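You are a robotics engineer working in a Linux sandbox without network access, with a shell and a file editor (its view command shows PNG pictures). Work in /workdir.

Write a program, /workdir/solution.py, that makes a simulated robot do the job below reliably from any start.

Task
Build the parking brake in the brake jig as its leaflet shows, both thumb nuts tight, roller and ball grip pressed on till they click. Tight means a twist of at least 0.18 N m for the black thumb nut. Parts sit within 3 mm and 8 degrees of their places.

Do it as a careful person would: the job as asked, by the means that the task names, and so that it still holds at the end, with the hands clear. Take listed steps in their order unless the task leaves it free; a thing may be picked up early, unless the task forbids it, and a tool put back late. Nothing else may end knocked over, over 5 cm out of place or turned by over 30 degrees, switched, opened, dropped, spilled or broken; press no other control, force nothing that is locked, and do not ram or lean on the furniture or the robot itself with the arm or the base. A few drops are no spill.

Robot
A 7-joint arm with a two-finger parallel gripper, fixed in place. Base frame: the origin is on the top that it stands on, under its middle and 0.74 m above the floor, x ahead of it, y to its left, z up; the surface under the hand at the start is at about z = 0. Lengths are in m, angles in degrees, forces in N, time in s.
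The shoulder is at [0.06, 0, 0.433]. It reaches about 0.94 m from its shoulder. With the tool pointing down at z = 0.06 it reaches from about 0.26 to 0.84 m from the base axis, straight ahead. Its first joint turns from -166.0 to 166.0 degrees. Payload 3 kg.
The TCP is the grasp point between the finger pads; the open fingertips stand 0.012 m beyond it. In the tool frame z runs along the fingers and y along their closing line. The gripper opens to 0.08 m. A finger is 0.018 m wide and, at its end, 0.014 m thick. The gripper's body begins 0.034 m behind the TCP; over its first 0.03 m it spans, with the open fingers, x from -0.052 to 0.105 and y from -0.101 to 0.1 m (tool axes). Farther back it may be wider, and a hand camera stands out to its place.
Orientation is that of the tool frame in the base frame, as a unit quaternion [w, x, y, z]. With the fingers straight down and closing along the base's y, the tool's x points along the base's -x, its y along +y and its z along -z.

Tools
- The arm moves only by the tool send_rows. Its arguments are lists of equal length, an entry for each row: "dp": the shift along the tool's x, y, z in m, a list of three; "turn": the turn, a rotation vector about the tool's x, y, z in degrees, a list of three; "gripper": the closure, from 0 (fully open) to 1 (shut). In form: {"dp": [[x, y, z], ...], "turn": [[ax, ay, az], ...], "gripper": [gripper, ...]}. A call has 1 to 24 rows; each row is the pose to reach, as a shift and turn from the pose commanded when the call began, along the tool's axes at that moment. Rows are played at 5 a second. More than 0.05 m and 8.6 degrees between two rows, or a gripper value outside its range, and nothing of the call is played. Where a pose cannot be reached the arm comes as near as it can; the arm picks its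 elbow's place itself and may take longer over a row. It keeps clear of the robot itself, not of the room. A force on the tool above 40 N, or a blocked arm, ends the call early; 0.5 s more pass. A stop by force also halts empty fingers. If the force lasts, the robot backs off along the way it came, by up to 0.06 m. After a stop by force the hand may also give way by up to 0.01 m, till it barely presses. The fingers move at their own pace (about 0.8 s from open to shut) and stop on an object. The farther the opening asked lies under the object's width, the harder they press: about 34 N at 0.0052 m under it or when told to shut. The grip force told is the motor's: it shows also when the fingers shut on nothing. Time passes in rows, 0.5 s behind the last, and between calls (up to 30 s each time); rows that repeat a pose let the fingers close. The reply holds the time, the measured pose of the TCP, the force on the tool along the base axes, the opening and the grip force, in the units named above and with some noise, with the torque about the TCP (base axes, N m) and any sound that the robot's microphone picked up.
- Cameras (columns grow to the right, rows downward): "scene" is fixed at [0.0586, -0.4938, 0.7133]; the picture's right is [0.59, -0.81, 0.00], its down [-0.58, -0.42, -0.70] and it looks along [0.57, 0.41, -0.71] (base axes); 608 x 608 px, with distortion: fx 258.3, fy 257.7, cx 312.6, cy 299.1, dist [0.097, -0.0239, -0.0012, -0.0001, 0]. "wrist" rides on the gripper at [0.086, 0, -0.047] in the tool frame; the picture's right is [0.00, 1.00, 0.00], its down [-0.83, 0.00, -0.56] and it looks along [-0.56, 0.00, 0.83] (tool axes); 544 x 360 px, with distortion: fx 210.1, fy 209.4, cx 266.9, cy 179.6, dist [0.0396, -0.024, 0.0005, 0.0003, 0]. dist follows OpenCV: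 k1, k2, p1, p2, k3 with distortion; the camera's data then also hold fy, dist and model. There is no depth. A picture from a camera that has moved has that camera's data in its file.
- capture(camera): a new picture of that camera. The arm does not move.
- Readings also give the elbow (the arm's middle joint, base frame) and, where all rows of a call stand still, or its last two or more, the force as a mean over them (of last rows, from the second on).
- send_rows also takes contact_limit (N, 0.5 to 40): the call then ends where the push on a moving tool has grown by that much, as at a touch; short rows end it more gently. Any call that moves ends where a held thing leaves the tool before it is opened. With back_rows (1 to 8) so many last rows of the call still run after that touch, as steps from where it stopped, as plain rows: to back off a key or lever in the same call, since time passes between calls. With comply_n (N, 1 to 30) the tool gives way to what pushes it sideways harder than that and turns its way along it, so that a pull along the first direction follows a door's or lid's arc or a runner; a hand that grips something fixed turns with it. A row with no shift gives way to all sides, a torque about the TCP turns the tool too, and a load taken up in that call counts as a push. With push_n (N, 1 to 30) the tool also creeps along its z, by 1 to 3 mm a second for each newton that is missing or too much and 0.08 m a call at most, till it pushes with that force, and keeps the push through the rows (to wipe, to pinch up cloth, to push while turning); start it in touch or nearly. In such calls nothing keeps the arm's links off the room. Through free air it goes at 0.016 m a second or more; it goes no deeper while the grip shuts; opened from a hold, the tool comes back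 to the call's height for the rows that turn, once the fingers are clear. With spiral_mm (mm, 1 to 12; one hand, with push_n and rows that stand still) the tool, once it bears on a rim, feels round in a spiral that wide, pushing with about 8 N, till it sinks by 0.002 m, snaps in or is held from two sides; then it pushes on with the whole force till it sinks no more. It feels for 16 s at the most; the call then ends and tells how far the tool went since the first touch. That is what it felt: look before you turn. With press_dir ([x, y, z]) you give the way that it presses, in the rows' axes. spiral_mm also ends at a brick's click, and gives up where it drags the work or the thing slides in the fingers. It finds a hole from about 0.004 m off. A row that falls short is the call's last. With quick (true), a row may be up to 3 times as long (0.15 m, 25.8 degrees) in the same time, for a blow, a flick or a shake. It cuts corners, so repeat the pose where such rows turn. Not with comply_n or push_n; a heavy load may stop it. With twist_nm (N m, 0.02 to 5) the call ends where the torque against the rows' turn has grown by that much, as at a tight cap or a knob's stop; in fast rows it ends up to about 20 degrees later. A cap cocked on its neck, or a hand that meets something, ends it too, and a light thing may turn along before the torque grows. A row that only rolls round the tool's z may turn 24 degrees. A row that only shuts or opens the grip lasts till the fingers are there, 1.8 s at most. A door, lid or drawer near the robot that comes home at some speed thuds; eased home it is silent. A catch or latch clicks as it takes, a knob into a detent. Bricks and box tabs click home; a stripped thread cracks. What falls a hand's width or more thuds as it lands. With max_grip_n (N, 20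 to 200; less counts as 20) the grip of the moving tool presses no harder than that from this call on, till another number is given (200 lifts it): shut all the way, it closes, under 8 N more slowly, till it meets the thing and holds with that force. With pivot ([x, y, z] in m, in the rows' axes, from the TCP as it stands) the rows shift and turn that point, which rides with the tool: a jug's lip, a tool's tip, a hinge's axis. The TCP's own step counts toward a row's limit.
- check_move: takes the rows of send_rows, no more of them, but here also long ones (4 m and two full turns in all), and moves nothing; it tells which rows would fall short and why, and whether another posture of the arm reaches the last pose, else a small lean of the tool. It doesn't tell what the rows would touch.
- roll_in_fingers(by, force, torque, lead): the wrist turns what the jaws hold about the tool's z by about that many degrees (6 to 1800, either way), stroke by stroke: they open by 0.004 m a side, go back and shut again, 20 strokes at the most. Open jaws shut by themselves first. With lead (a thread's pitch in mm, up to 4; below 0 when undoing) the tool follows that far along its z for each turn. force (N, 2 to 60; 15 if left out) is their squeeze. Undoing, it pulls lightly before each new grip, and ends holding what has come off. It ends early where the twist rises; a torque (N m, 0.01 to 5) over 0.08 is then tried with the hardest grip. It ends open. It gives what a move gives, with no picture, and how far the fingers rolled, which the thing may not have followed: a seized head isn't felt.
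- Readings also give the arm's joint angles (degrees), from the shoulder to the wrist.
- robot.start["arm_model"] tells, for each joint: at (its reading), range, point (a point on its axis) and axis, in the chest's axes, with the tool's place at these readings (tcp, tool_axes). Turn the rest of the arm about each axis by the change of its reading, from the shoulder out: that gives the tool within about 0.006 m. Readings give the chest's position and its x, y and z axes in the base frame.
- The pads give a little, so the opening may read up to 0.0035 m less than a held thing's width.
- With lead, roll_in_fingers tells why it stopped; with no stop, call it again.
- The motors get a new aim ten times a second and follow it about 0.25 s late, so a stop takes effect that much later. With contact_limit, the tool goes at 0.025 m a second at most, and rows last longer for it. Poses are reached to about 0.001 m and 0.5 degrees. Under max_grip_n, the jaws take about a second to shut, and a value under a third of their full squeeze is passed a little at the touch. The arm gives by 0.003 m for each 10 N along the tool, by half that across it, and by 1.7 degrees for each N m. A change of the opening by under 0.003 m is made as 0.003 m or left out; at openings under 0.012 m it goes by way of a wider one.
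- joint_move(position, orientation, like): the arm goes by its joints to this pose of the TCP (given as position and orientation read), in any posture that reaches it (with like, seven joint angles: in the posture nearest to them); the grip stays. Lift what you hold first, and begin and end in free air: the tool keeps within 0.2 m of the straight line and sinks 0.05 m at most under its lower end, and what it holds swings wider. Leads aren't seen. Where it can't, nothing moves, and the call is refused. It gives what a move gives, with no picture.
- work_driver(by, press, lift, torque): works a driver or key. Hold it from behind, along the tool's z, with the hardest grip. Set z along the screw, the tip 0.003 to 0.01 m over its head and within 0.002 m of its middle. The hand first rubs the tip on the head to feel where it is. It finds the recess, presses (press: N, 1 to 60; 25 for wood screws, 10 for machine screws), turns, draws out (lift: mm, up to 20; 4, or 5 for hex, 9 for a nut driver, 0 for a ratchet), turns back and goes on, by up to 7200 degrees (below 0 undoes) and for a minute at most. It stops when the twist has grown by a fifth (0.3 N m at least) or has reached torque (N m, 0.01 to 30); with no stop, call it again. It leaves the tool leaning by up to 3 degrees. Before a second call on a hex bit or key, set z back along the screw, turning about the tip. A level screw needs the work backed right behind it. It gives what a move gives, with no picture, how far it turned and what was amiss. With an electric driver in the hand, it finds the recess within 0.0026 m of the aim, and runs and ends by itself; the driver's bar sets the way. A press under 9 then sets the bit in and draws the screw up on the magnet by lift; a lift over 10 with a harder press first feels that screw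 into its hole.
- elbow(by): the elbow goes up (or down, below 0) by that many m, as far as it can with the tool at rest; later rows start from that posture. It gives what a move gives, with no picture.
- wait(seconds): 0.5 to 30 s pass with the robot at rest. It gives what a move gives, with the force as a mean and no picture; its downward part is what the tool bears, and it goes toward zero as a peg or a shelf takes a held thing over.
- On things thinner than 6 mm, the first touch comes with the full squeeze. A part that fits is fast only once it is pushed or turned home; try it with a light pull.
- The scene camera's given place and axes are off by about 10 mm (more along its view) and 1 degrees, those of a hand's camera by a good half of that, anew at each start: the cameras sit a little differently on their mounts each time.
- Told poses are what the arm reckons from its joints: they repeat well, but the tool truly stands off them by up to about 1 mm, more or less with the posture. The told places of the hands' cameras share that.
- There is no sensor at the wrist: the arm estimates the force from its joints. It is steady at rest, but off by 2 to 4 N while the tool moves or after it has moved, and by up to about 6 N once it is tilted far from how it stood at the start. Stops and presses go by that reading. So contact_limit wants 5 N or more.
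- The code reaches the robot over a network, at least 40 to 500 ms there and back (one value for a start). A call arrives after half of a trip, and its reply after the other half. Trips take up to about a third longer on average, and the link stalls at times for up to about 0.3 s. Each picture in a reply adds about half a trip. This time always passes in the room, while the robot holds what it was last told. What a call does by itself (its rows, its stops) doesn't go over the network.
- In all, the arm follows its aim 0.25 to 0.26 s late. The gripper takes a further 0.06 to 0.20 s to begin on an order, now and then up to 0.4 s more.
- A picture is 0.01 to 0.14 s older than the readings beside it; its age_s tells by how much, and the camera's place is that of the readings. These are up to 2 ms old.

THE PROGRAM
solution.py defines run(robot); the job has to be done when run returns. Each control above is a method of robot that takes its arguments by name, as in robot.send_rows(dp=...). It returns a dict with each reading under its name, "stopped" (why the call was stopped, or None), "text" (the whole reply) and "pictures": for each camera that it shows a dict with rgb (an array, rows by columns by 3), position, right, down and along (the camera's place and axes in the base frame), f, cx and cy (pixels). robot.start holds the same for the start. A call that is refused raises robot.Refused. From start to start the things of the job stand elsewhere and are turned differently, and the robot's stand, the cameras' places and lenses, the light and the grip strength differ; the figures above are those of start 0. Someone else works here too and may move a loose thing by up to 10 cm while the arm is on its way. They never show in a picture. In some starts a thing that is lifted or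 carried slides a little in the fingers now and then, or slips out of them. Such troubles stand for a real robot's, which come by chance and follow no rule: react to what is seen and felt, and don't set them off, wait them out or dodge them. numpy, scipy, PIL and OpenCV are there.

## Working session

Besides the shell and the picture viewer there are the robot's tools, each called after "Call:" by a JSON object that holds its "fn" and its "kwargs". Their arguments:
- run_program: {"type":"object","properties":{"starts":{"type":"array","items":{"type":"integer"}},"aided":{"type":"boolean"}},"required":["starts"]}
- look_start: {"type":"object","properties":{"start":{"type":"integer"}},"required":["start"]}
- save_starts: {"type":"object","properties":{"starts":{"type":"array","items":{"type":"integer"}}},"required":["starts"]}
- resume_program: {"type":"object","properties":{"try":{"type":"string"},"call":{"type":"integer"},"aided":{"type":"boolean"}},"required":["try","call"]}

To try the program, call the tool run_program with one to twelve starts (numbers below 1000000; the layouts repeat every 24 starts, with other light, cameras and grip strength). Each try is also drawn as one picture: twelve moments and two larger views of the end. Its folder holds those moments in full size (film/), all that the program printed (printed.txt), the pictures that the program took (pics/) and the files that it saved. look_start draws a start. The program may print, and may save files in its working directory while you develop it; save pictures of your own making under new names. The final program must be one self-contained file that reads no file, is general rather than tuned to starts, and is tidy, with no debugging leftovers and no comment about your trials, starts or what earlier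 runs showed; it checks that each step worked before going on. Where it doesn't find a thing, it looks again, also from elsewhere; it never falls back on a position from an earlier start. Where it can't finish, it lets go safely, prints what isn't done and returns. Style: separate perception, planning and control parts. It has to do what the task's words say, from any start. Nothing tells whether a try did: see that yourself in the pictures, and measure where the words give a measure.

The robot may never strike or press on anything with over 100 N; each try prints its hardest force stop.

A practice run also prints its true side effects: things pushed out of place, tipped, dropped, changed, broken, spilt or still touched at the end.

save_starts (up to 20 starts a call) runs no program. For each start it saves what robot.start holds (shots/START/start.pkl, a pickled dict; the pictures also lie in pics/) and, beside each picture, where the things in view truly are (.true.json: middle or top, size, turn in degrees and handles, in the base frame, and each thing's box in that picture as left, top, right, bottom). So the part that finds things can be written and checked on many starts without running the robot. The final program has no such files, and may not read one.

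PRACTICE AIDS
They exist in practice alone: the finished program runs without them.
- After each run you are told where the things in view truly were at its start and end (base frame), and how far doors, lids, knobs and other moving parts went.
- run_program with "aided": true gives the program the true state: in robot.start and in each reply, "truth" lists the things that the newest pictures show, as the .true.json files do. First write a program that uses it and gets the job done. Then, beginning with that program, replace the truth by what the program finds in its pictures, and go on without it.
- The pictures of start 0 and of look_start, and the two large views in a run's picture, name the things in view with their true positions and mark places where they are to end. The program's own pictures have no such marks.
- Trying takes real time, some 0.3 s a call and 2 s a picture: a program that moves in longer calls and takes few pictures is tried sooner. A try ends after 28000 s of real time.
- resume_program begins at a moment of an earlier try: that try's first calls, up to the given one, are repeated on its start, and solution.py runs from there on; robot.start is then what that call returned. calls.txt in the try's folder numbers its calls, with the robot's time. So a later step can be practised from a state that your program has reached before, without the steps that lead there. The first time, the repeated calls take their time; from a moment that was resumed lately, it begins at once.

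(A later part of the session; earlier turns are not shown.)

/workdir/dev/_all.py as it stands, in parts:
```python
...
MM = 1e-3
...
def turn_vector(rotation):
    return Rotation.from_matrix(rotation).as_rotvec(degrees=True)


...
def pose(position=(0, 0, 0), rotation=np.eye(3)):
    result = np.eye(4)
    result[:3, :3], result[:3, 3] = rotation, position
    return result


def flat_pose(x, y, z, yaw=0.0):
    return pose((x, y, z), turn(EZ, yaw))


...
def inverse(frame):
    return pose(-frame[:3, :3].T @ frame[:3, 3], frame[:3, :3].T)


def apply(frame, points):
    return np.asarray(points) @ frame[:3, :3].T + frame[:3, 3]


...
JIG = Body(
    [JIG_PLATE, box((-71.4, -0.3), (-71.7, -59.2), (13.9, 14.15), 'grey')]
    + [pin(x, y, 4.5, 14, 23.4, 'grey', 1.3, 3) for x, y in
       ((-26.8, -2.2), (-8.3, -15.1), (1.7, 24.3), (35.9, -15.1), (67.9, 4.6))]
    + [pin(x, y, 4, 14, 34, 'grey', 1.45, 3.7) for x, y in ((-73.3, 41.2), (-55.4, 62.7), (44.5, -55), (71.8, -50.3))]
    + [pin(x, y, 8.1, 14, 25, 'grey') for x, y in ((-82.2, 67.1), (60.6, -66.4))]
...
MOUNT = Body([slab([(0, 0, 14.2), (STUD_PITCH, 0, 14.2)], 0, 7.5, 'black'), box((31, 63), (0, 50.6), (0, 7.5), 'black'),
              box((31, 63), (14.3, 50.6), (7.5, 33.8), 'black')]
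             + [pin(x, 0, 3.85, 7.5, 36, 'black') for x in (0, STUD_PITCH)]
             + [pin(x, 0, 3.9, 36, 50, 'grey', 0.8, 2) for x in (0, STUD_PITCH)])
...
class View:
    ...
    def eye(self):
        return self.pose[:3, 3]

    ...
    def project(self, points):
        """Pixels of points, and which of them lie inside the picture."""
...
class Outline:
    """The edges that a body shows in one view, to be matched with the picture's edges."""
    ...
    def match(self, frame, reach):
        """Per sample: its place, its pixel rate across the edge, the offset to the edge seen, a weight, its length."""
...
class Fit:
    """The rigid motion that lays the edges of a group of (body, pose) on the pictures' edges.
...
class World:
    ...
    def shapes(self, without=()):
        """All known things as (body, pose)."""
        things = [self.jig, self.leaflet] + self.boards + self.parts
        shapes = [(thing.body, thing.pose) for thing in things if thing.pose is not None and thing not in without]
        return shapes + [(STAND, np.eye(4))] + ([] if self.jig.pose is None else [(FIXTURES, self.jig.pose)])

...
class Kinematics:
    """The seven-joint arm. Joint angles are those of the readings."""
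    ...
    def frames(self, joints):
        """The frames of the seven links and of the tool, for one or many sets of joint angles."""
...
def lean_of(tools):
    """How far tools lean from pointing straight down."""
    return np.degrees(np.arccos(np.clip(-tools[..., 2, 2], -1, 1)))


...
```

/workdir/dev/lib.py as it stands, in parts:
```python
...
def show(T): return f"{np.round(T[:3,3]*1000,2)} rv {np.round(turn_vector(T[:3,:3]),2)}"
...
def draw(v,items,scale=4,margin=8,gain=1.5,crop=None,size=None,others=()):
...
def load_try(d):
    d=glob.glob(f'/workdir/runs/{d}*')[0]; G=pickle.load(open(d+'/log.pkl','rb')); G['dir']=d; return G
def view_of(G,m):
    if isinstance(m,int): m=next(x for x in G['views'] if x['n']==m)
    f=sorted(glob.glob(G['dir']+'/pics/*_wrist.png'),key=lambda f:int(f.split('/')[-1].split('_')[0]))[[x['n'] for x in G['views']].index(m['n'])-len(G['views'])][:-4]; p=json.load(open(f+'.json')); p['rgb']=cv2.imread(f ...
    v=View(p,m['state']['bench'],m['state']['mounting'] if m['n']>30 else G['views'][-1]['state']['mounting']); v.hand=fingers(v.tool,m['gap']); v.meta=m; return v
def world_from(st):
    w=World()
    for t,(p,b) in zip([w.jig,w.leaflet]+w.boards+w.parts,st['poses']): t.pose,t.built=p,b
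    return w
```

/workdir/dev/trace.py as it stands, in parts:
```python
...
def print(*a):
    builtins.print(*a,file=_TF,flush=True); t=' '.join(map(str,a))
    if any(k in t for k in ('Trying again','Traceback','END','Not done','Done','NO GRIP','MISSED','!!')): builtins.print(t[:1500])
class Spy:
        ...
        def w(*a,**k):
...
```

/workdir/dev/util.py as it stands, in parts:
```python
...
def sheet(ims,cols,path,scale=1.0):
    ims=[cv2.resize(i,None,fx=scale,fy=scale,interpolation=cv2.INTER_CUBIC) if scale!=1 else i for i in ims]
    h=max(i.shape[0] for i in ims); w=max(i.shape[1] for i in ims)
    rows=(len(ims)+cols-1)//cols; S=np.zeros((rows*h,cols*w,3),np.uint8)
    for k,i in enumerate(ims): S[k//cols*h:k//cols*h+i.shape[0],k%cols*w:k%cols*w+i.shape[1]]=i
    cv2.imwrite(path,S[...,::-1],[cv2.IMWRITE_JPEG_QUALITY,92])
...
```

View /workdir/runs/015_start12/film.png

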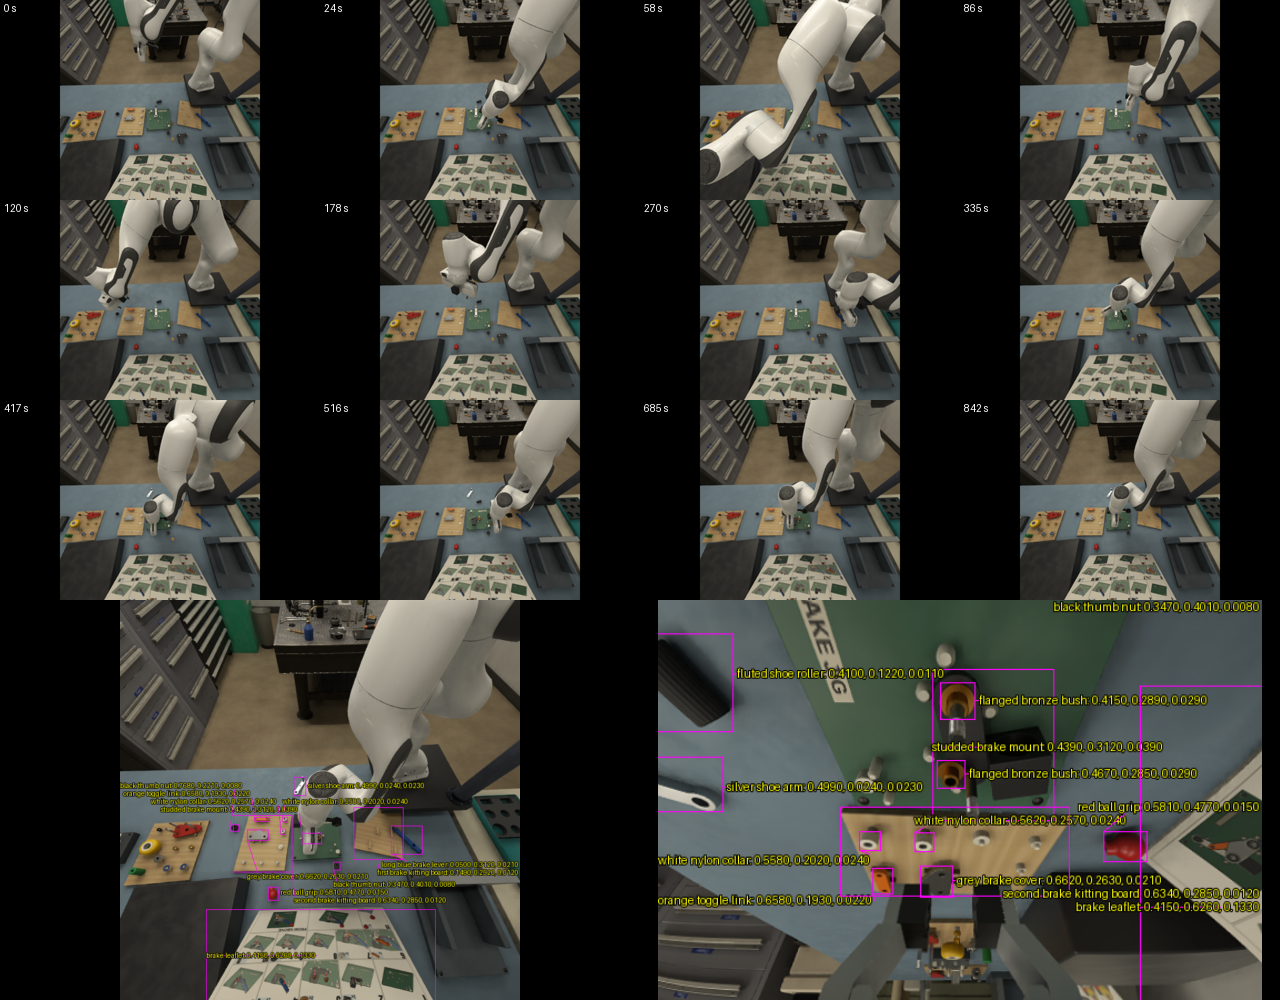

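```bash
cd /workdir/dev && cat util.py && cat > t23.py <<'E'
from lib import *
G=load_try('015_start12'); ims=[]
for m in G['views']:
    if m['n']>228 and any('check' in t for t in m['tags']):
        v=view_of(G,m); w=world_from(m['state']); mount=w.parts[8]
        T=w.jig.pose@flat_pose(-8.3*MM,4.55*MM,14*MM)
        c=v.project(apply(T,[(0.028,0,0.02)]))[0][0].astype(int)
        x0,y0=max(c[0]-75,0),max(c[1]-60,0)
        im=draw(v,[(MOUNT,T)],scale=2.6,crop=(x0,y0,x0+150,y0+120),gain=2); cv2.putText(im,str(m['n']),(5,20),0,.6,(255,255,255),2); ims.append(im)
        print(m['n'],[(t['name'][:8],t['centre'],t['yaw'],t['tilt']) for t in m['truth'] if t['name'].startswith(('stud','flang'))])
sheet(ims,4,'v/a.png')
E
python3 t23.py
```

```text
import cv2,numpy as np,pickle
def sheet(ims,cols,path,scale=1.0):
    ims=[cv2.resize(i,None,fx=scale,fy=scale,interpolation=cv2.INTER_CUBIC) if scale!=1 else i for i in ims]
    h=max(i.shape[0] for i in ims); w=max(i.shape[1] for i in ims)
    rows=(len(ims)+cols-1)//cols; S=np.zeros((rows*h,cols*w,3),np.uint8)
    for k,i in enumerate(ims): S[k//cols*h:k//cols*h+i.shape[0],k%cols*w:k%cols*w+i.shape[1]]=i
    cv2.imwrite(path,S[...,::-1],[cv2.IMWRITE_JPEG_QUALITY,92])
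def bright(i,g=1.5): return np.clip(i.astype(float)*g,0,255).astype(np.uint8)
231 [('studded ', [0.44, 0.308, 0.039], 0.0, 0), ('flanged ', [0.309, 0.325, 0.007], -176.0, 0), ('flanged ', [0.318, 0.444, 0.007], 19.0, 0)]
234 [('studded ', [0.44, 0.308, 0.039], 0.0, 0), ('flanged ', [0.309, 0.325, 0.007], -176.0, 0), ('flanged ', [0.318, 0.444, 0.007], 19.0, 0)]
237 [('studded ', [0.44, 0.308, 0.039], 0.0, 0), ('flanged ', [0.309, 0.325, 0.007], -176.0, 0), ('flanged ', [0.318, 0.444, 0.007], 19.0, 0)]
270 [('studded ', [0.439, 0.309, 0.039], 2.0, 0), ('flanged ', [0.309, 0.325, 0.007], -176.0, 0), ('flanged ', [0.412, 0.289, 0.029], -102.0, 0)]
273 [('studded ', [0.439, 0.309, 0.039], 2.0, 0), ('flanged ', [0.309, 0.325, 0.007], -176.0, 0), ('flanged ', [0.412, 0.289, 0.029], -102.0, 0)]
312 [('studded ', [0.438, 0.31, 0.039], 6.0, 0), ('flanged ', [0.467, 0.295, 0.029], -88.0, 0), ('flanged ', [0.412, 0.29, 0.029], -100.0, 0)]
315 [('studded ', [0.438, 0.31, 0.039], 6.0, 0), ('flanged ', [0.467, 0.295, 0.029], -88.0, 0), ('flanged ', [0.412, 0.29, 0.029], -100.0, 0)]
348 [('studded ', [0.439, 0.31, 0.039], 6.0, 0), ('flanged ', [0.469, 0.295, 0.029], -83.0, 0), ('flanged ', [0.414, 0.29, 0.029], -100.0, 0)]
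351 [('studded ', [0.439, 0.31, 0.039], 6.0, 0), ('flanged ', [0.469, 0.295, 0.029], -83.0, 0), ('flanged ', [0.414, 0.29, 0.029], -100.0, 0)]
391 [('studded ', [0.438, 0.311, 0.039], 9.0, 0), ('flanged ', [0.469, 0.284, 0.029], -78.0, 1), ('flanged ', [0.413, 0.289, 0.029], -97.0, 0)]
394 [('studded ', [0.438, 0.311, 0.039], 9.0, 0), ('flanged ', [0.469, 0.284, 0.029], -78.0, 1), ('flanged ', [0.413, 0.289, 0.029], -97.0, 0)]
436 [('studded ', [0.439, 0.312, 0.039], 11.0, 0), ('flanged ', [0.467, 0.285, 0.029], -81.0, 0), ('flanged ', [0.415, 0.289, 0.029], -95.0, 0)]
439 [('studded ', [0.439, 0.312, 0.039], 11.0, 0), ('flanged ', [0.467, 0.285, 0.029], -81.0, 0), ('flanged ', [0.415, 0.289, 0.029], -95.0, 0)]
```

View /workdir/dev/v/a.png

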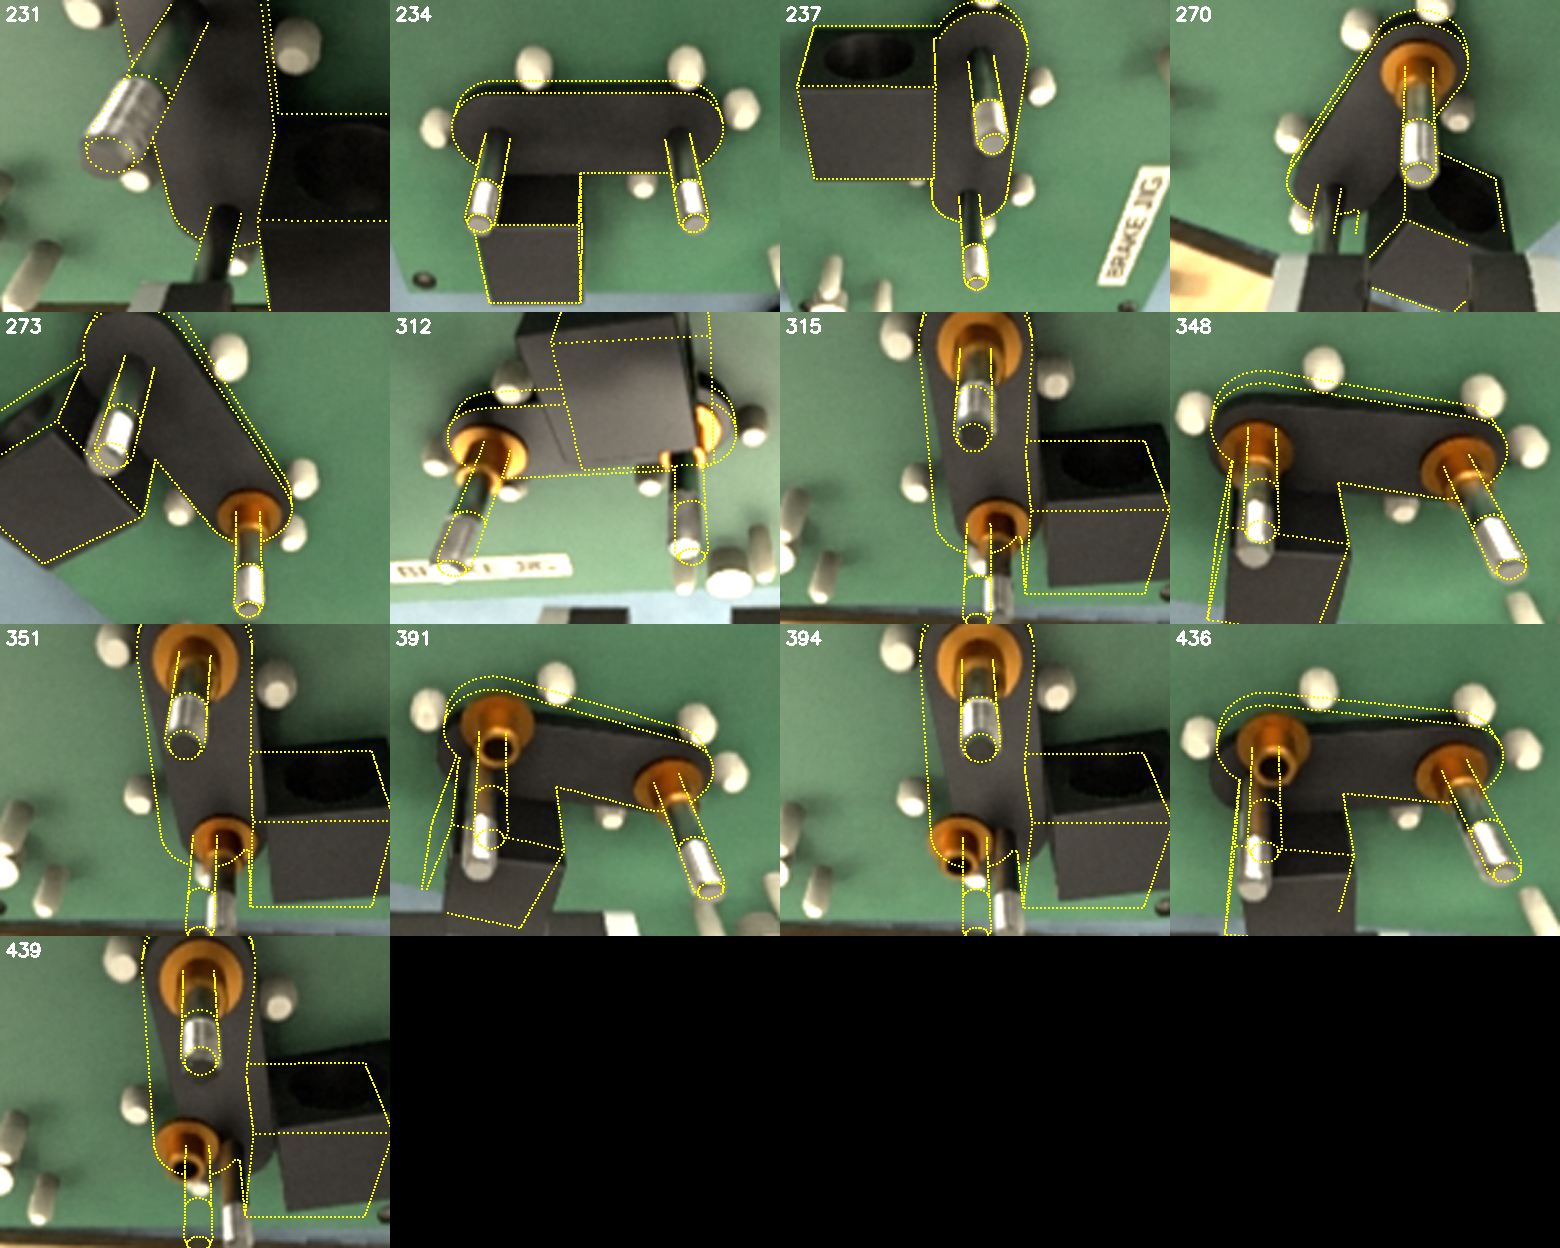

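```bash
cd /workdir/dev && cat > t24.py <<'E'
from lib import *
for name in ('015_start12','014_start5'):
  G=load_try(name); st=G['views'][-1]['state']; J=st['poses'][0][0]; print(name,show(J),show(st['mounting']))
  for m in G['views']:
    v=view_of(G,m); v.pose=v.told@st['mounting']; w=world_from(m['state'] if m['n']>100 else G['states'][min(G['states'])])
    d=np.linalg.norm(v.eye-J[:3,3])
    if d>0.33 or m['n']>330: continue
    others=w.shapes([w.jig]); 
    f=Fit([(JIG,J)],[v],others,(.003,)*3+(.01,)*3,play=.01*MM)
    if f.shown>.45: 
        L=inverse(v.pose)@f.motion@v.pose; c=apply(inverse(v.pose),J[:3,3])
        print(m['n'],f'd{d*1000:.0f} h{v.eye[2]*1000:.0f} lean{lean_of(v.tool):.0f} shown {f.shown:.2f} share {f.share:.2f} swell {f.moved[6]:.2f}',show(f.motion@J-J+np.eye(4))[:22],turn_vector(f.motion[:3,:3]).round(2),'cam',(apply(L,c)-c)*1000, 'told-tool',show(inverse(m['tool'])@v.tool))
E
OMP_NUM_THREADS=1 python3 t24.py | cut -c1-230
```

```text
015_start12 [420.94 285.2   -0.06] rv [-0.08  0.12 -0.42] [ 1.66 -0.47 -3.96] rv [ 0.25 -0.1   0.28]
6 d245 h211 lean3 shown 0.96 share 0.60 swell -0.07 [ 0.01 -0.75  0.75] rv [-0.08  0.64  0.05] cam [-0.39 -0.06 -0.99] told-tool [-0.3  -0.41 -0.05] rv [ 0.04 -0.05  0.02]
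9 d244 h210 lean3 shown 0.99 share 0.58 swell -0.21 [0.25 0.08 0.22] rv [  [ 0.   -0.22  0.04] cam [ 0.05 -0.07 -0.33] told-tool [ 0.41 -0.16  0.25] rv [ 0.06 -0.05  0.05]
13 d241 h186 lean13 shown 0.98 share 0.57 swell 0.05 [-0.01 -0.07 -0.48] rv [-0.07  0.11  0.02] cam [-0.07 -0.33  0.35] told-tool [-0.34  0.34  0.23] rv [ 0.02  0.01 -0.07]
17 d247 h186 lean13 shown 0.99 share 0.61 swell -0.13 [-0.58  0.16 -0.67] rv [ 0.44 -0.21 -0.04] cam [ 0.15 -0.08  0.89] told-tool [ 0.5  -0.34 -0.15] rv [ 0.03 -0.06 -0.04]
20 d222 h220 lean17 shown 0.98 share 0.56 swell -0.15 [-0.12 -0.04  0.53] rv [-0.22 -0.05 -0.01] cam [-0.12  0.13 -0.52] told-tool [0.13 0.24 0.23] rv [-0.04 -0.03  0.02]
23 d223 h220 lean17 shown 0.99 share 0.51 swell -0.21 [0.06 0.24 0.96] rv [- [-0.22  0.05  0.02] cam [ 0.05  0.05 -0.99] told-tool [ 0.31  0.41 -0.09] rv [-0.07 -0.02 -0.02]
33 d304 h290 lean17 shown 0.79 share 0.54 swell -0.15 [-0.82 -2.22  0.46] rv [-0.19  0.47 -0.  ] cam [-0.41 -2.1  -1.1 ] told-tool [-0.06 -0.17 -0.27] rv [-0.05 -0.1  -0.01]
45 d324 h289 lean18 shown 0.63 share 0.59 swell -0.12 [-1.91  1.58  0.38] rv [ 1.11 -0.58 -0.13] cam [ 2.31 -0.73 -0.61] told-tool [-0.36  0.06 -0.02] rv [ 0.02 -0.11  0.02]
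78 d323 h163 lean13 shown 0.55 share 0.59 swell -0.20 [-3.18  1.11  0.95] rv [ 0.13  0.   -0.05] cam [3.19 1.44 0.15] told-tool [ 0.02 -0.57  0.49] rv [ 0.04 -0.03 -0.02]
87 d224 h164 lean13 shown 0.57 share 0.67 swell -0.01 [-1.6   0.37  1.33] rv [0.07 0.37 0.04] cam [ 1.57  0.63 -1.27] told-tool [-0.37 -0.56  0.01] rv [-0.06 -0.03 -0.02]
111 d303 h289 lean17 shown 0.79 share 0.55 swell -0.17 [-0.7  -2.01  0.23] rv [-0.15  0.55 -0.03] cam [-0.42 -1.94 -0.82] told-tool [-0.23 -0.58 -0.13] rv [-0.06 -0.    0.07]
123 d323 h288 lean17 shown 0.63 share 0.58 swell -0.14 [-1.99  1.45  0.47] rv [ 1.03 -0.55 -0.22] cam [ 2.24 -0.83 -0.75] told-tool [-0.19 -0.07  0.22] rv [-0.   -0.07  0.04]
146 d279 h256 lean2 shown 1.00 share 0.51 swell -0.11 [-0.02 -0.9   1.21] rv [-0.15  0.5  -0.09] cam [-0.44 -0.04 -1.44] told-tool [-0.18 -0.23 -0.24] rv [ 0.11 -0.07 -0.05]
149 d279 h255 lean2 shown 1.00 share 0.57 swell -0.21 [ 0.24 -0.21 -0.37] rv [-0.23  0.03 -0.03] cam [ 0.31 -0.14  0.34] told-tool [ 0.46  0.25 -0.17] rv [0.06 0.   0.03]
152 d280 h256 lean2 shown 1.00 share 0.62 swell -0.18 [ 0.97 -0.41  1.41] rv [ 0.2  -0.78 -0.03] cam [-0.14 -0.15 -1.75] told-tool [ 0.32 -0.08 -0.06] rv [ 0.05 -0.09 -0.02]
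155 d249 h197 lean3 shown 1.00 share 0.64 swell -0.08 [0.7  0.16 0.34] rv [  [ 0.14 -0.17  0.01] cam [-0.69  0.04 -0.4 ] told-tool [ 0.01 -0.45  0.01] rv [-0.02 -0.01 -0.01]
158 d206 h197 lean3 shown 0.73 share 0.52 swell -0.09 [-0.2   1.22  0.7 ] rv [0.1  0.2  0.04] cam [ 0.96 -0.22 -1.03] told-tool [-0.25  0.4   0.03] rv [-0.01 -0.01  0.07]
162 d217 h178 lean13 shown 0.87 share 0.62 swell -0.09 [ 0.47  0.87 -0.43] rv [ 0.07 -0.4  -0.19] cam [-0.53 -0.89 -0.32] told-tool [ 0.64 -0.09  0.12] rv [-0.1  -0.01 -0.03]
165 d233 h196 lean3 shown 0.99 share 0.62 swell -0.11 [0.41 0.59 0.37] rv [  [ 0.28 -0.48 -0.05] cam [-0.59 -0.11 -0.54] told-tool [ 0.49 -0.18 -0.03] rv [0.01 0.   0.09]
168 d227 h195 lean3 shown 0.89 share 0.62 swell -0.05 [-0.38  0.31  0.88] rv [ 0.16  0.3  -0.01] cam [ 0.45  0.39 -0.81] told-tool [-0.2  -0.01  0.13] rv [-0.08 -0.08 -0.01]
171 d187 h177 lean13 shown 0.69 share 0.51 swell -0.04 [0.14 1.41 0.09] rv [- [-0.01 -0.02  0.13] cam [ 0.82 -0.73 -0.9 ] told-tool [-0.16  0.48 -0.04] rv [ 0.03 -0.03  0.05]
175 d193 h156 lean0 shown 0.71 share 0.60 swell -0.08 [-0.16  1.36  1.86] rv [ 0.32  0.27 -0.04] cam [ 1.36  0.88 -1.65] told-tool [-0.3   0.28 -0.24] rv [ 0.04 -0.02  0.02]
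181 d194 h156 lean1 shown 0.74 share 0.49 swell -0.06 [0.04 0.84 2.33] rv [- [-0.05 -0.21 -0.1 ] cam [ 0.87  1.32 -1.91] told-tool [-0.37 -0.06 -0.03] rv [-0.   -0.09  0.1 ]
194 d327 h186 lean3 shown 0.70 share 0.66 swell -0.00 [ 1.77 -3.5   0.57] rv [-0.14 -0.24  0.05] cam [3.31 2.04 0.8 ] told-tool [0.12 0.24 0.06] rv [-0.02  0.05  0.02]
213 d139 h121 lean0 shown 0.63 share 0.38 swell 0.08 [-0.9   0.09  1.6 ] rv [0.05 0.23 0.11] cam [ 0.08  0.15 -1.83] told-tool [-0.35  0.32 -0.13] rv [-0.03 -0.05 -0.02]
216 d126 h104 lean0 shown 0.54 share 0.36 swell 0.07 [-1.04  0.21  2.03] rv [ 0.02  0.4  -0.03] cam [ 0.2   0.28 -2.27] told-tool [-0.61  0.17 -0.09] rv [ 0.01 -0.03 -0.01]
219 d126 h105 lean1 shown 0.55 share 0.36 swell 0.02 [-1.04  0.2   2.12] rv [ 0.1   0.34 -0.04] cam [ 0.19  0.33 -2.34] told-tool [-0.49  0.23 -0.14] rv [0.   0.   0.07]
222 d125 h104 lean0 shown 0.54 share 0.37 swell 0.10 [-1.2   0.06  1.89] rv [ 0.1   0.35 -0.02] cam [ 0.06  0.08 -2.24] told-tool [-0.34  0.26  0.08] rv [ 0.06 -0.06  0.07]
225 d126 h105 lean1 shown 0.55 share 0.36 swell 0.01 [-1.1   0.    1.91] rv [0.05 0.38 0.01] cam [-0.02  0.16 -2.19] told-tool [-0.49  0.05 -0.15] rv [ 0.04 -0.   -0.  ]
231 d138 h120 lean1 shown 0.57 share 0.48 swell 0.06 [-1.12  0.11  1.61] rv [ 0.02  0.3  -0.02] cam [ 0.1  -0.01 -1.96] told-tool [-0.39  0.06 -0.  ] rv [-0.01 -0.13  0.06]
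234 d197 h174 lean13 shown 0.64 share 0.66 swell -0.17 [-0.38 -0.87  0.62] rv [0.07 0.06 0.06] cam [ 0.38 -0.15 -1.05] told-tool [-0.43 -0.38  0.05] rv [0.05 0.04 0.03]
237 d220 h175 lean13 shown 0.96 share 0.53 swell -0.15 [-0.21 -1.04  0.21] rv [ 0.27 -0.42  0.01] cam [1.04 0.29 0.01] told-tool [ 0.26 -0.15  0.1 ] rv [ 0.01  0.08 -0.04]
243 d302 h167 lean3 shown 0.74 share 0.62 swell -0.11 [-0.52 -2.47  0.47] rv [ 0.12  0.13 -0.04] cam [-2.47 -0.12 -0.69] told-tool [-0.4   0.16 -0.06] rv [0.01 0.03 0.01]
247 d302 h148 lean13 shown 0.81 share 0.59 swell -0.09 [ 0.38 -3.82  0.15] rv [-0.23 -0.29  0.02] cam [2.26 2.24 2.15] told-tool [0.28 0.24 0.13] rv [-0.01 -0.01  0.05]
261 d178 h151 lean1 shown 0.82 share 0.61 swell -0.06 [-0.45 -0.58  1.1 ] rv [ 0.14  0.26 -0.04] cam [-0.25  0.03 -1.3 ] told-tool [-0.2  -0.12  0.23] rv [ 0.02 -0.06  0.06]
264 d166 h136 lean1 shown 0.80 share 0.63 swell -0.01 [-0.16 -0.44  1.38] rv [0.04 0.24 0.01] cam [-0.27  0.45 -1.36] told-tool [-0.45 -0.14  0.09] rv [-0.02 -0.03 -0.06]
270 d178 h152 lean1 shown 0.84 share 0.62 swell -0.03 [-0.33 -0.43  1.26] rv [ 0.1   0.25 -0.02] cam [-0.18  0.26 -1.34] told-tool [-0.14 -0.19  0.07] rv [ 0.02  0.07 -0.01]
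273 d192 h161 lean13 shown 0.81 share 0.61 swell -0.13 [ 0.53 -0.72  0.67] rv [-0.04 -0.23  0.2 ] cam [ 0.36 -0.08 -1.05] told-tool [ 0.2  -0.39 -0.02] rv [ 0.05 -0.01  0.  ]
279 d266 h164 lean3 shown 0.78 share 0.64 swell -0.12 [ 1.04 -1.25  0.78] rv [ 0.13 -0.14  0.  ] cam [-1.24  1.31 -0.01] told-tool [-0.51  0.11  0.02] rv [-0.01  0.01 -0.03]
283 d211 h146 lean13 shown 0.73 share 0.54 swell 0.08 [ 1.68 -0.59  1.08] rv [-0.04 -0.27  0.11] cam [ 1.75  0.55 -0.98] told-tool [0.34 0.45 0.19] rv [ 0.04  0.06 -0.03]
287 d128 h121 lean0 shown 0.45 share 0.63 swell -0.17 [ 1.72 -1.54  2.25] rv [-0.08 -0.53 -0.08] cam [ 1.48 -0.21 -2.85] told-tool [ 0.71 -0.22  0.08] rv [ 0.04 -0.02  0.03]
293 d128 h121 lean0 shown 0.45 share 0.59 swell -0.23 [ 1.56 -1.41  2.43] rv [-0.01 -0.49 -0.07] cam [ 1.35  0.02 -2.92] told-tool [ 0.31 -0.34 -0.05] rv [ 0.03 -0.04  0.06]
297 d189 h156 lean4 shown 0.87 share 0.46 swell -0.13 [-0.86  0.32  0.89] rv [-0.11 -0.27  0.12] cam [-0.87  0.21 -0.91] told-tool [ 0.31  0.41 -0.06] rv [-0.01  0.    0.04]
300 d169 h125 lean6 shown 0.80 share 0.44 swell -0.17 [-0.5   0.76  0.63] rv [-0.11 -0.29  0.15] cam [-0.53 -0.16 -0.96] told-tool [0.53 0.57 0.23] rv [ 0.02 -0.03 -0.07]
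303 d170 h125 lean6 shown 0.80 share 0.43 swell -0.18 [-0.66  0.51  0.7 ] rv [-0.14 -0.28  0.12] cam [-0.69  0.09 -0.84] told-tool [ 0.42  0.24 -0.04] rv [-0.04  0.08  0.07]
306 d170 h126 lean6 shown 0.80 share 0.41 swell -0.19 [-0.9   0.32  0.73] rv [-0.14 -0.22  0.12] cam [-0.91  0.26 -0.74] told-tool [-0.03  0.04 -0.23] rv [-0.03  0.06  0.08]
312 d188 h141 lean6 shown 0.93 share 0.46 swell -0.01 [-0.73  0.41  0.62] rv [-0.05 -0.4   0.25] cam [-0.74  0.12 -0.72] told-tool [-0.06  0.32  0.04] rv [-0.04  0.09 -0.05]
315 d175 h162 lean13 shown 0.61 share 0.52 swell -0.07 [-1.9   0.75  1.57] rv [ 0.37  0.41 -0.03] cam [ 0.75 -0.17 -2.46] told-tool [-0.49  0.1  -0.04] rv [-0.03 -0.03  0.05]
318 d194 h188 lean3 shown 0.65 share 0.55 swell -0.02 [-1.37  0.23  0.56] rv [-0.23  0.19 -0.03] cam [ 0.22 -0.76 -1.27] told-tool [-0.45 -0.04  0.02] rv [-0.08 -0.07  0.02]
321 d222 h188 lean3 shown 0.97 share 0.57 swell -0.13 [-0.09 -0.49  1.22] rv [ 0.05 -0.45  0.01] cam [ 0.32  0.42 -1.2 ] told-tool [-0.06 -0.45 -0.11] rv [ 0.03 -0.09 -0.04]
324 d227 h188 lean3 shown 0.95 share 0.54 swell -0.13 [-0.12  0.54  0.18] rv [-0.05 -0.28  0.  ] cam [-0.38 -0.22 -0.39] told-tool [ 0.46  0.18 -0.13] rv [ 0.03 -0.05  0.04]
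328 d173 h144 lean0 shown 0.93 share 0.55 swell -0.12 [-0.43 -0.37  1.33] rv [ 0.13 -0.17  0.05] cam [ 0.47  0.47 -1.29] told-tool [ 0.15 -0.46 -0.21] rv [-0.03  0.02  0.07]
014_start5 [ 284.37 -120.79    0.38] rv [ -0.02   0.24 -89.83] [-0.23  0.18 -1.54] rv [-0.36  0.09 -0.16]
7 d239 h185 lean13 shown 0.97 share 0.47 swell 0.08 [ 0.18 -0.08 -0.02] rv [-0.22  0.13  0.08] cam [-0.02 -0.15 -0.13] told-tool [ 0.25 -0.27 -0.35] rv [-0.12  0.02 -0.15]
10 d242 h185 lean13 shown 0.98 share 0.56 swell -0.19 [-0.07  0.41  0.36] rv [-0.45 -0.71 -0.14] cam [0.07 0.54 0.06] told-tool [ 0.21 -0.09  0.39] rv [-0.11 -0.02 -0.04]
13 d239 h185 lean13 shown 0.99 share 0.45 swell -0.05 [ 0.18 -0.89 -0.27] rv [-0.06  0.46  0.14] cam [0.86 0.01 0.4 ] told-tool [-0.04  0.69 -0.23] rv [-0.1  -0.13 -0.06]
16 d238 h185 lean13 shown 0.98 share 0.46 swell 0.01 [ 0.32 -0.4   0.22] rv [ 0.02  0.1  -0.04] cam [ 0.4  -0.05 -0.39] told-tool [ 0.4   0.5  -0.03] rv [-0.06  0.02 -0.03]
19 d222 h218 lean17 shown 0.99 share 0.54 swell -0.02 [0.16 0.2  0.74] rv [  [ 0.22 -0.4  -0.04] cam [ 0.2   0.37 -0.66] told-tool [-0.28 -0.34  0.16] rv [0.14 0.02 0.01]
22 d221 h218 lean17 shown 0.99 share 0.55 swell -0.06 [0.24 0.37 0.66] rv [0 [ 0.32 -0.16 -0.04] cam [ 0.44  0.22 -0.63] told-tool [-0.14  0.04  0.02] rv [ 0.04  0.   -0.08]
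31 d298 h287 lean17 shown 0.57 share 0.60 swell -0.13 [-1.05 -0.1   0.39] rv [ 0.69 -0.14  0.04] cam [-0.09 -0.88 -0.68] told-tool [-0.27  0.01 -0.11] rv [ 0.08  0.01 -0.08]
43 d323 h287 lean17 shown 0.58 share 0.61 swell -0.10 [0.25 2.55 0.69] rv [  [ 0.04 -1.07 -0.08] cam [ 1.49 -1.78 -1.28] told-tool [-0.23 -0.19 -0.1 ] rv [ 0.04 -0.04 -0.1 ]
76 d280 h196 lean7 shown 0.52 share 0.64 swell -0.04 [1.85 2.95 1.41] rv [  [ 0.24 -0.34 -0.06] cam [ 3.09 -0.78 -1.98] told-tool [-0.1   0.01 -0.2 ] rv [ 0.1  -0.07 -0.14]
82 d320 h163 lean13 shown 0.94 share 0.57 swell -0.17 [1.18 2.58 0.59] rv [- [-0.26 -0.2  -0.08] cam [-2.31  1.54  0.81] told-tool [0.06 0.08 0.07] rv [-0.16  0.05 -0.13]
88 d285 h171 lean3 shown 0.67 share 0.62 swell 0.00 [-1.38 -2.21  0.31] rv [ 0.04  0.21 -0.16] cam [-2.3   1.16  0.49] told-tool [-0.45  0.37 -0.14] rv [ 0.07 -0.03 -0.18]
92 d320 h152 lean13 shown 0.91 share 0.59 swell -0.10 [-0.5  -2.39  1.21] rv [-0.01  0.15 -0.11] cam [ 2.39  1.24 -0.45] told-tool [ 0.54  0.32 -0.38] rv [-0.07 -0.05 -0.02]
99 d284 h199 lean22 shown 0.62 share 0.61 swell -0.05 [ 0.98 -2.66  1.12] rv [-0.18 -0.43  0.18] cam [-2.66  1.2  -0.89] told-tool [-0.14 -0.31  0.15] rv [ 0.03 -0.02 -0.08]
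102 d288 h156 lean13 shown 0.76 share 0.50 swell -0.00 [ 1.82 -3.18  1.46] rv [-0.13  0.06  0.07] cam [ 3.19 -0.15 -2.32] told-tool [ 0.55  0.47 -0.17] rv [-0.16 -0.04 -0.06]
109 d224 h201 lean23 shown 0.97 share 0.58 swell 0.01 [1.33 0.58 0.72] rv [  [ 0.13 -0.33 -0.05] cam [ 1.17  0.99 -0.52] told-tool [ 0.1  -0.12  0.17] rv [ 0.1  -0.03 -0.05]
153 d269 h230 lean13 shown 0.99 share 0.46 swell 0.02 [ 0.94 -0.47 -0.18] rv [0.14 0.12 0.03] cam [ 0.48 -0.77 -0.56] told-tool [0.37 0.3  0.06] rv [-0.14 -0.1  -0.07]
156 d224 h202 lean22 shown 0.96 share 0.57 swell -0.06 [1.5  0.11 0.78] rv [  [ 0.09 -0.22 -0.06] cam [ 0.84  1.38 -0.5 ] told-tool [-0.38 -0.31  0.04] rv [ 0.09 -0.02  0.02]
159 d222 h202 lean22 shown 0.94 share 0.58 swell -0.09 [1.54 0.36 1.13] rv [  [ 0.14 -0.25 -0.04] cam [ 1.51  0.69 -1.  ] told-tool [-0.16  0.23 -0.35] rv [ 0.07  0.02 -0.12]
163 d201 h176 lean20 shown 0.86 share 0.55 swell -0.01 [1.18 0.17 1.05] rv [0 [ 0.44 -0.05 -0.02] cam [ 1.01  0.89 -0.85] told-tool [-0.15  0.09 -0.01] rv [0.06 0.06 0.  ]
174 d200 h176 lean20 shown 0.87 share 0.53 swell -0.01 [ 1.46 -0.1   1.34] rv [ 0.34 -0.22 -0.05] cam [ 1.02  1.34 -1.04] told-tool [-0.47  0.1  -0.08] rv [ 0.06 -0.06 -0.04]
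185 d225 h219 lean22 shown 0.92 share 0.58 swell -0.06 [0.36 0.23 0.79] rv [0 [ 0.58  0.08 -0.06] cam [ 0.38  0.36 -0.73] told-tool [0.06 0.36 0.16] rv [ 0.21 -0.01 -0.06]
188 d263 h231 lean13 shown 0.89 share 0.45 swell -0.17 [-0.42  0.05 -1.53] rv [0.66 1.12 0.16] cam [ 0.16 -0.86  1.32] told-tool [ 0.48  0.22 -0.1 ] rv [-0.02 -0.11 -0.05]
191 d269 h231 lean13 shown 1.00 share 0.48 swell 0.02 [ 0.74 -0.65 -0.24] rv [0.28 0.09 0.04] cam [ 0.65 -0.68 -0.37] told-tool [0.17 0.15 0.37] rv [-0.05 -0.01 -0.05]
195 d203 h181 lean10 shown 0.97 share 0.57 swell -0.10 [ 0.08 -0.77  0.79] rv [ 0.54 -0.02 -0.01] cam [-0.66  0.69 -0.55] told-tool [-0.49 -0.35  0.4 ] rv [ 0.   -0.01  0.  ]
206 d204 h181 lean9 shown 0.98 share 0.51 swell -0.13 [-0.03 -0.49  1.14] rv [ 0.53 -0.   -0.04] cam [-0.46  0.65 -0.94] told-tool [-0.13 -0.14 -0.35] rv [ 0.09 -0.06 -0.07]
277 d136 h119 lean0 shown 0.61 share 0.36 swell 0.11 [0.13 0.85 1.67] rv [- [ 0.25  0.28 -0.05] cam [ 0.14  0.25 -1.85] told-tool [-0.27  0.27 -0.23] rv [ 0.1  -0.09 -0.11]
280 d122 h102 lean1 shown 0.53 share 0.33 swell 0.11 [0.49 0.95 2.04] rv [0 [0.4  0.21 0.01] cam [ 0.49  0.4  -2.21] told-tool [-0.16  0.45 -0.01] rv [ 0.07 -0.11 -0.02]
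283 d123 h102 lean1 shown 0.54 share 0.33 swell 0.05 [0.72 0.95 1.81] rv [0 [ 0.4   0.27 -0.04] cam [ 0.71  0.28 -2.03] told-tool [-0.23  0.53  0.15] rv [ 0.1  -0.11 -0.05]
286 d122 h102 lean1 shown 0.53 share 0.34 swell 0.08 [0.45 0.92 1.91] rv [0 [ 0.39  0.39 -0.08] cam [ 0.43  0.36 -2.09] told-tool [-0.13  0.41 -0.15] rv [ 0.11 -0.11 -0.04]
289 d122 h102 lean1 shown 0.53 share 0.34 swell 0.06 [0.48 0.91 2.01] rv [0 [ 0.39  0.3  -0.05] cam [ 0.46  0.43 -2.17] told-tool [-0.13  0.41 -0.15] rv [ 0.11 -0.11 -0.04]
295 d139 h122 lean1 shown 0.57 share 0.48 swell 0.04 [0.28 0.78 1.64] rv [- [ 0.24  0.31 -0.12] cam [ 0.26  0.3  -1.8 ] told-tool [-0.29  0.42 -0.32] rv [ 0.08 -0.02 -0.11]
299 d223 h174 lean13 shown 0.94 share 0.46 swell 0.03 [ 0.2  -0.37  0.43] rv [-0.19  0.18  0.07] cam [ 0.22  0.07 -0.55] told-tool [ 0.15  0.25 -0.39] rv [-0.1   0.   -0.08]
302 d211 h174 lean12 shown 0.87 share 0.60 swell -0.10 [-0.83 -0.25  0.89] rv [-0.22 -0.27  0.11] cam [ 0.59  0.23 -1.07] told-tool [ 0.14 -0.23 -0.  ] rv [ 0.06  0.07 -0.01]
```

```bash
cd /workdir/dev && cat > t25.py <<'E'
from lib import *
def collect(name,nmax=330):
  G=load_try(name); st=G['views'][-1]['state']; J=st['poses'][0][0]; R=[]
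  q={c['n']+1:np.array(c['r']['joint angles']) for c in G.get('calls',[]) if 'joint angles' in c['r']}
  for m in G['views']:
    v=view_of(G,m); v.pose=v.told@st['mounting']; w=world_from(m['state'] if m['n']>100 else G['states'][min(G['states'])])
    d=np.linalg.norm(v.eye-J[:3,3])
    if d>0.4 or m['n']>nmax: continue
    others=w.shapes([w.jig]); f=Fit([(JIG,J)],[v],others,(.003,)*3+(.01,)*3,play=.01*MM)
    if f.shown>.4 and f.share>.3:
        o=Outline(v,JIG,f.pose,others,1500); P,A,d,wt,_=o.match(f.pose,1.0); P0=apply(inverse(f.motion),P)
        R.append(dict(n=m['n'],P=P0,A=A,d=d+np.sum(A*(P-P0),1),w=wt,C=v.pose,q=q.get(m['n']),contour=o.contour,tool=m['tool'],told=v.told))
  return J,R
if __name__=='__main__':
  for n in sys.argv[1:]: pickle.dump(collect(n),open(f'ba_{n}.pkl','wb'))
E
cat > t26.py <<'E'
from lib import *
K=Kinematics(pickle.load(open('/workdir/shots/12/start.pkl','rb')))
def blocks(J,r):
    P,A,C=r['P'],r['A'],r['C']; L=apply(inverse(C),P); Ac=A@C[:3,:3]; Q=apply(inverse(J),P); Aj=A@J[:3,:3]; r2=(L[:,0]**2+L[:,1]**2)/L[:,2]**2
    rad=Ac[:,0]*L[:,0]+Ac[:,1]*L[:,1]
    B=dict(mount=-np.c_[Ac,np.cross(L,Ac)],jig=np.c_[Aj,np.cross(Q,Aj)],swell=r['contour'][:,None]*1e3,
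      f=rad[:,None],fxy=(Ac[:,0]*L[:,0]-Ac[:,1]*L[:,1])[:,None],pp=Ac[:,:2]*L[:,2:],k1=(rad*r2)[:,None],k2=(rad*r2**2)[:,None],scale=np.sum(Aj[:,:2]*Q[:,:2],1)[:,None],zscale=(Aj[:,2]*(Q[:,2]-.014))[:,None])
    if r['q'] is not None:
        F=K.frames(r['q']); B['joints']=-np.stack([np.sum(A*np.cross(F[k][:3,2],P-F[k][:3,3]),1) for k in range(1,6)],1)
    return B
for n in sys.argv[1:]:
  J,R=pickle.load(open(f'ba_{n}.pkl','rb')); Bs=[blocks(J,r) for r in R]; d=np.concatenate([r['d'] for r in R]); w=np.concatenate([r['w'] for r in R])
  free=sum(np.sum(r['w']*(r['d']-np.c_[b['mount'],b['swell']]@np.linalg.lstsq(np.c_[b['mount'],b['swell']]*r['w'][:,None]**.5,r['d']*r['w']**.5,rcond=None)[0])**2) for r,b in zip(R,Bs))
  print(n,len(R),'views; rms with free views',(free/w.sum())**.5)
  for extra in ([],['scale'],['f'],['f','scale'],['f','pp'],['f','pp','scale'],['f','pp','k1','scale'],['f','fxy','pp','k1','k2','scale','zscale'],['joints'],['f','joints'],['f','pp','joints'],['f','pp','k1','scale','joints']):
    if 'joints' in extra and R[0]['q'] is None: continue
    ks=['mount','jig','swell']+extra; X=np.vstack([np.hstack([b[k] for k in ks]) for b in Bs]); x=np.linalg.lstsq(X*w[:,None]**.5,d*w**.5,rcond=None)[0]
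    res=(np.sum(w*(d-X@x)**2)/w.sum())**.5; i=0; s=''
    for k in ks: m=Bs[0][k].shape[1]; s+=f' {k}{(x[i:i+m]*1000).round(1 if k!="swell" else 2)}'; i+=m
    print(f'  {res:.3f}',s)
E
OMP_NUM_THREADS=1 python3 t25.py 015_start12 014_start5 014_start12; OMP_NUM_THREADS=1 python3 t26.py 015_start12 014_start5 014_start12
```

```text
015_start12 68 views; rms with free views 0.40263655322027786
  0.871  mount[-0.5 -0.1  1.4 -1.1  2.4 -6.4] jig[ 0.1 -0.2  1.  -0.5 -1.7  6.8] swell[-0.51]
  0.572  mount[-0.6 -0.6  3.  -2.1  3.2 -6.6] jig[ 0.1 -0.1  0.2  0.7 -1.   7.4] swell[-0.14] scale[-11.8]
  0.869  mount[-0.5 -0.2  1.2 -1.3  2.5 -6.4] jig[ 0.1 -0.2  0.9 -0.8 -1.6  7. ] swell[-0.52] f[2.]
  0.571  mount[-0.6 -0.6  3.1 -2.   3.1 -6.6] jig[ 0.1 -0.1  0.3  0.8 -1.1  7.3] swell[-0.13] f[-1.] scale[-11.9]
  0.856  mount[-0.6 -0.4  1.5  2.6  0.9 -6.5] jig[ 0.1 -0.2  0.8 -0.9 -1.4  7.1] swell[-0.51] f[1.3] pp[-2.7 -5.4]
  0.561  mount[-0.8 -0.6  3.2 -0.6  1.7 -6.5] jig[ 0.1 -0.1  0.2  0.4 -1.   7.2] swell[-0.13] f[-1.2] pp[-2.9 -1.8] scale[-11.8]
  0.560  mount[-0.8 -0.6  3.2 -0.7  1.7 -6.5] jig[ 0.1 -0.1  0.2  0.3 -1.   7.2] swell[-0.14] f[-0.7] pp[-2.9 -1.8] k1[-0.7] scale[-11.9]
  0.554  mount[-0.8 -0.6  3.2 -0.7  1.8 -6.4] jig[ 0.1 -0.1  0.3  0.5 -1.1  7.2] swell[-0.11] f[-0.] fxy[0.5] pp[-2.9 -1.7] k1[-3.3] k2[1.3] scale[-11.9] zscale[-14.7]
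  0.804  mount[-0.3 -1.   2.6 -1.   1.7 -5.7] jig[ 2.6 -0.  -0.3  1.  -4.8  3.4] swell[-0.44] joints[ 0.8 -2.4  2.9  0.3  1.7]
  0.802  mount[-0.3 -1.   2.9 -0.9  1.7 -5.6] jig[ 2.8 -0.  -0.3  1.4 -5.2  3. ] swell[-0.42] f[-1.9] joints[ 0.7 -2.6  2.9  0.3  2. ]
  0.787  mount[-0.4 -1.6  3.7  3.6  0.5 -5.7] jig[ 2.8 -0.1 -0.6  1.7 -5.4  3.1] swell[-0.4] f[-3.1] pp[-1.9 -6.7] joints[-0.1 -2.7  1.9  0.3  2.7]
  0.551  mount[-0.8 -0.4  3.  -0.5  1.5 -6.1] jig[ 0.5 -0.8  0.2 -0.7 -1.   5.5] swell[-0.14] f[-0.9] pp[-2.9 -1.6] k1[-0.7] scale[-12.] joints[ 0.9 -1.4  0.3 -0.   0. ]
014_start5 37 views; rms with free views 0.4420548136455915
  0.912  mount[ 0.3 -0.3  1.8 -0.3 -3.4  1.7] jig[ 0.   0.3  0.8 -0.9  1.3 -3.7] swell[-0.51]
  0.600  mount[-0.2 -0.3  3.1 -0.4 -1.1  2.1] jig[ 0.   0.4  0.6  0.6  1.5 -3.3] swell[-0.14] scale[-13.1]
  0.909  mount[ 0.4 -0.2  2.  -0.2 -3.8  1.7] jig[ 0.1  0.4  1.  -0.7  1.  -3.9] swell[-0.5] f[-2.3]
  0.593  mount[-0.1 -0.1  3.3 -0.3 -1.6  2.1] jig[ 0.1  0.4  0.8  0.8  1.  -3.6] swell[-0.12] f[-3.1] scale[-13.2]
  0.907  mount[ 0.3 -0.4  2.1  0.8 -4.5  1.6] jig[ 0.1  0.3  0.9 -1.3  1.  -3.7] swell[-0.5] f[-2.4] pp[-1.7 -1.5]
  0.581  mount[-0.4 -0.3  3.5 -0.7 -3.3  2.1] jig[ 0.1  0.3  0.6 -0.2  0.8 -3.4] swell[-0.12] f[-2.7] pp[-4.1  0.1] scale[-13.4]
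  0.580  mount[-0.5 -0.3  3.4 -0.6 -3.2  2.1] jig[ 0.1  0.3  0.6 -0.1  0.8 -3.3] swell[-0.12] f[-3.2] pp[-4.1  0.1] k1[0.9] scale[-13.4]
  0.572  mount[-0.5 -0.3  3.5 -0.3 -3.4  2.1] jig[ 0.1  0.3  0.6 -0.1  0.6 -3.4] swell[-0.08] f[-2.6] fxy[0.2] pp[-4.7 -0.4] k1[-2.3] k2[1.7] scale[-13.4] zscale[-20.1]Traceback (most recent call last):
  File "/workdir/dev/t25.py", line 15, in <module>
    for n in sys.argv[1:]: pickle.dump(collect(n),open(f'ba_{n}.pkl','wb'))
                                       ~~~~~~~^^^
  File "/workdir/dev/t25.py", line 6, in collect
    v=view_of(G,m); v.pose=v.told@st['mounting']; w=world_from(m['state'] if m['n']>100 else G['states'][min(G['states'])])
                                                                                                         ~~~^^^^^^^^^^^^^
ValueError: min() iterable argument is empty
Traceback (most recent call last):
  File "/workdir/dev/t26.py", line 12, in <module>
    J,R=pickle.load(open(f'ba_{n}.pkl','rb')); Bs=[blocks(J,r) for r in R]; d=np.concatenate([r['d'] for r in R]); w=np.concatenate([r['w'] for r in R])
                    ~~~~^^^^^^^^^^^^^^^^^^^^
FileNotFoundError: [Errno 2] No such file or directory: 'ba_014_start12.pkl'
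```

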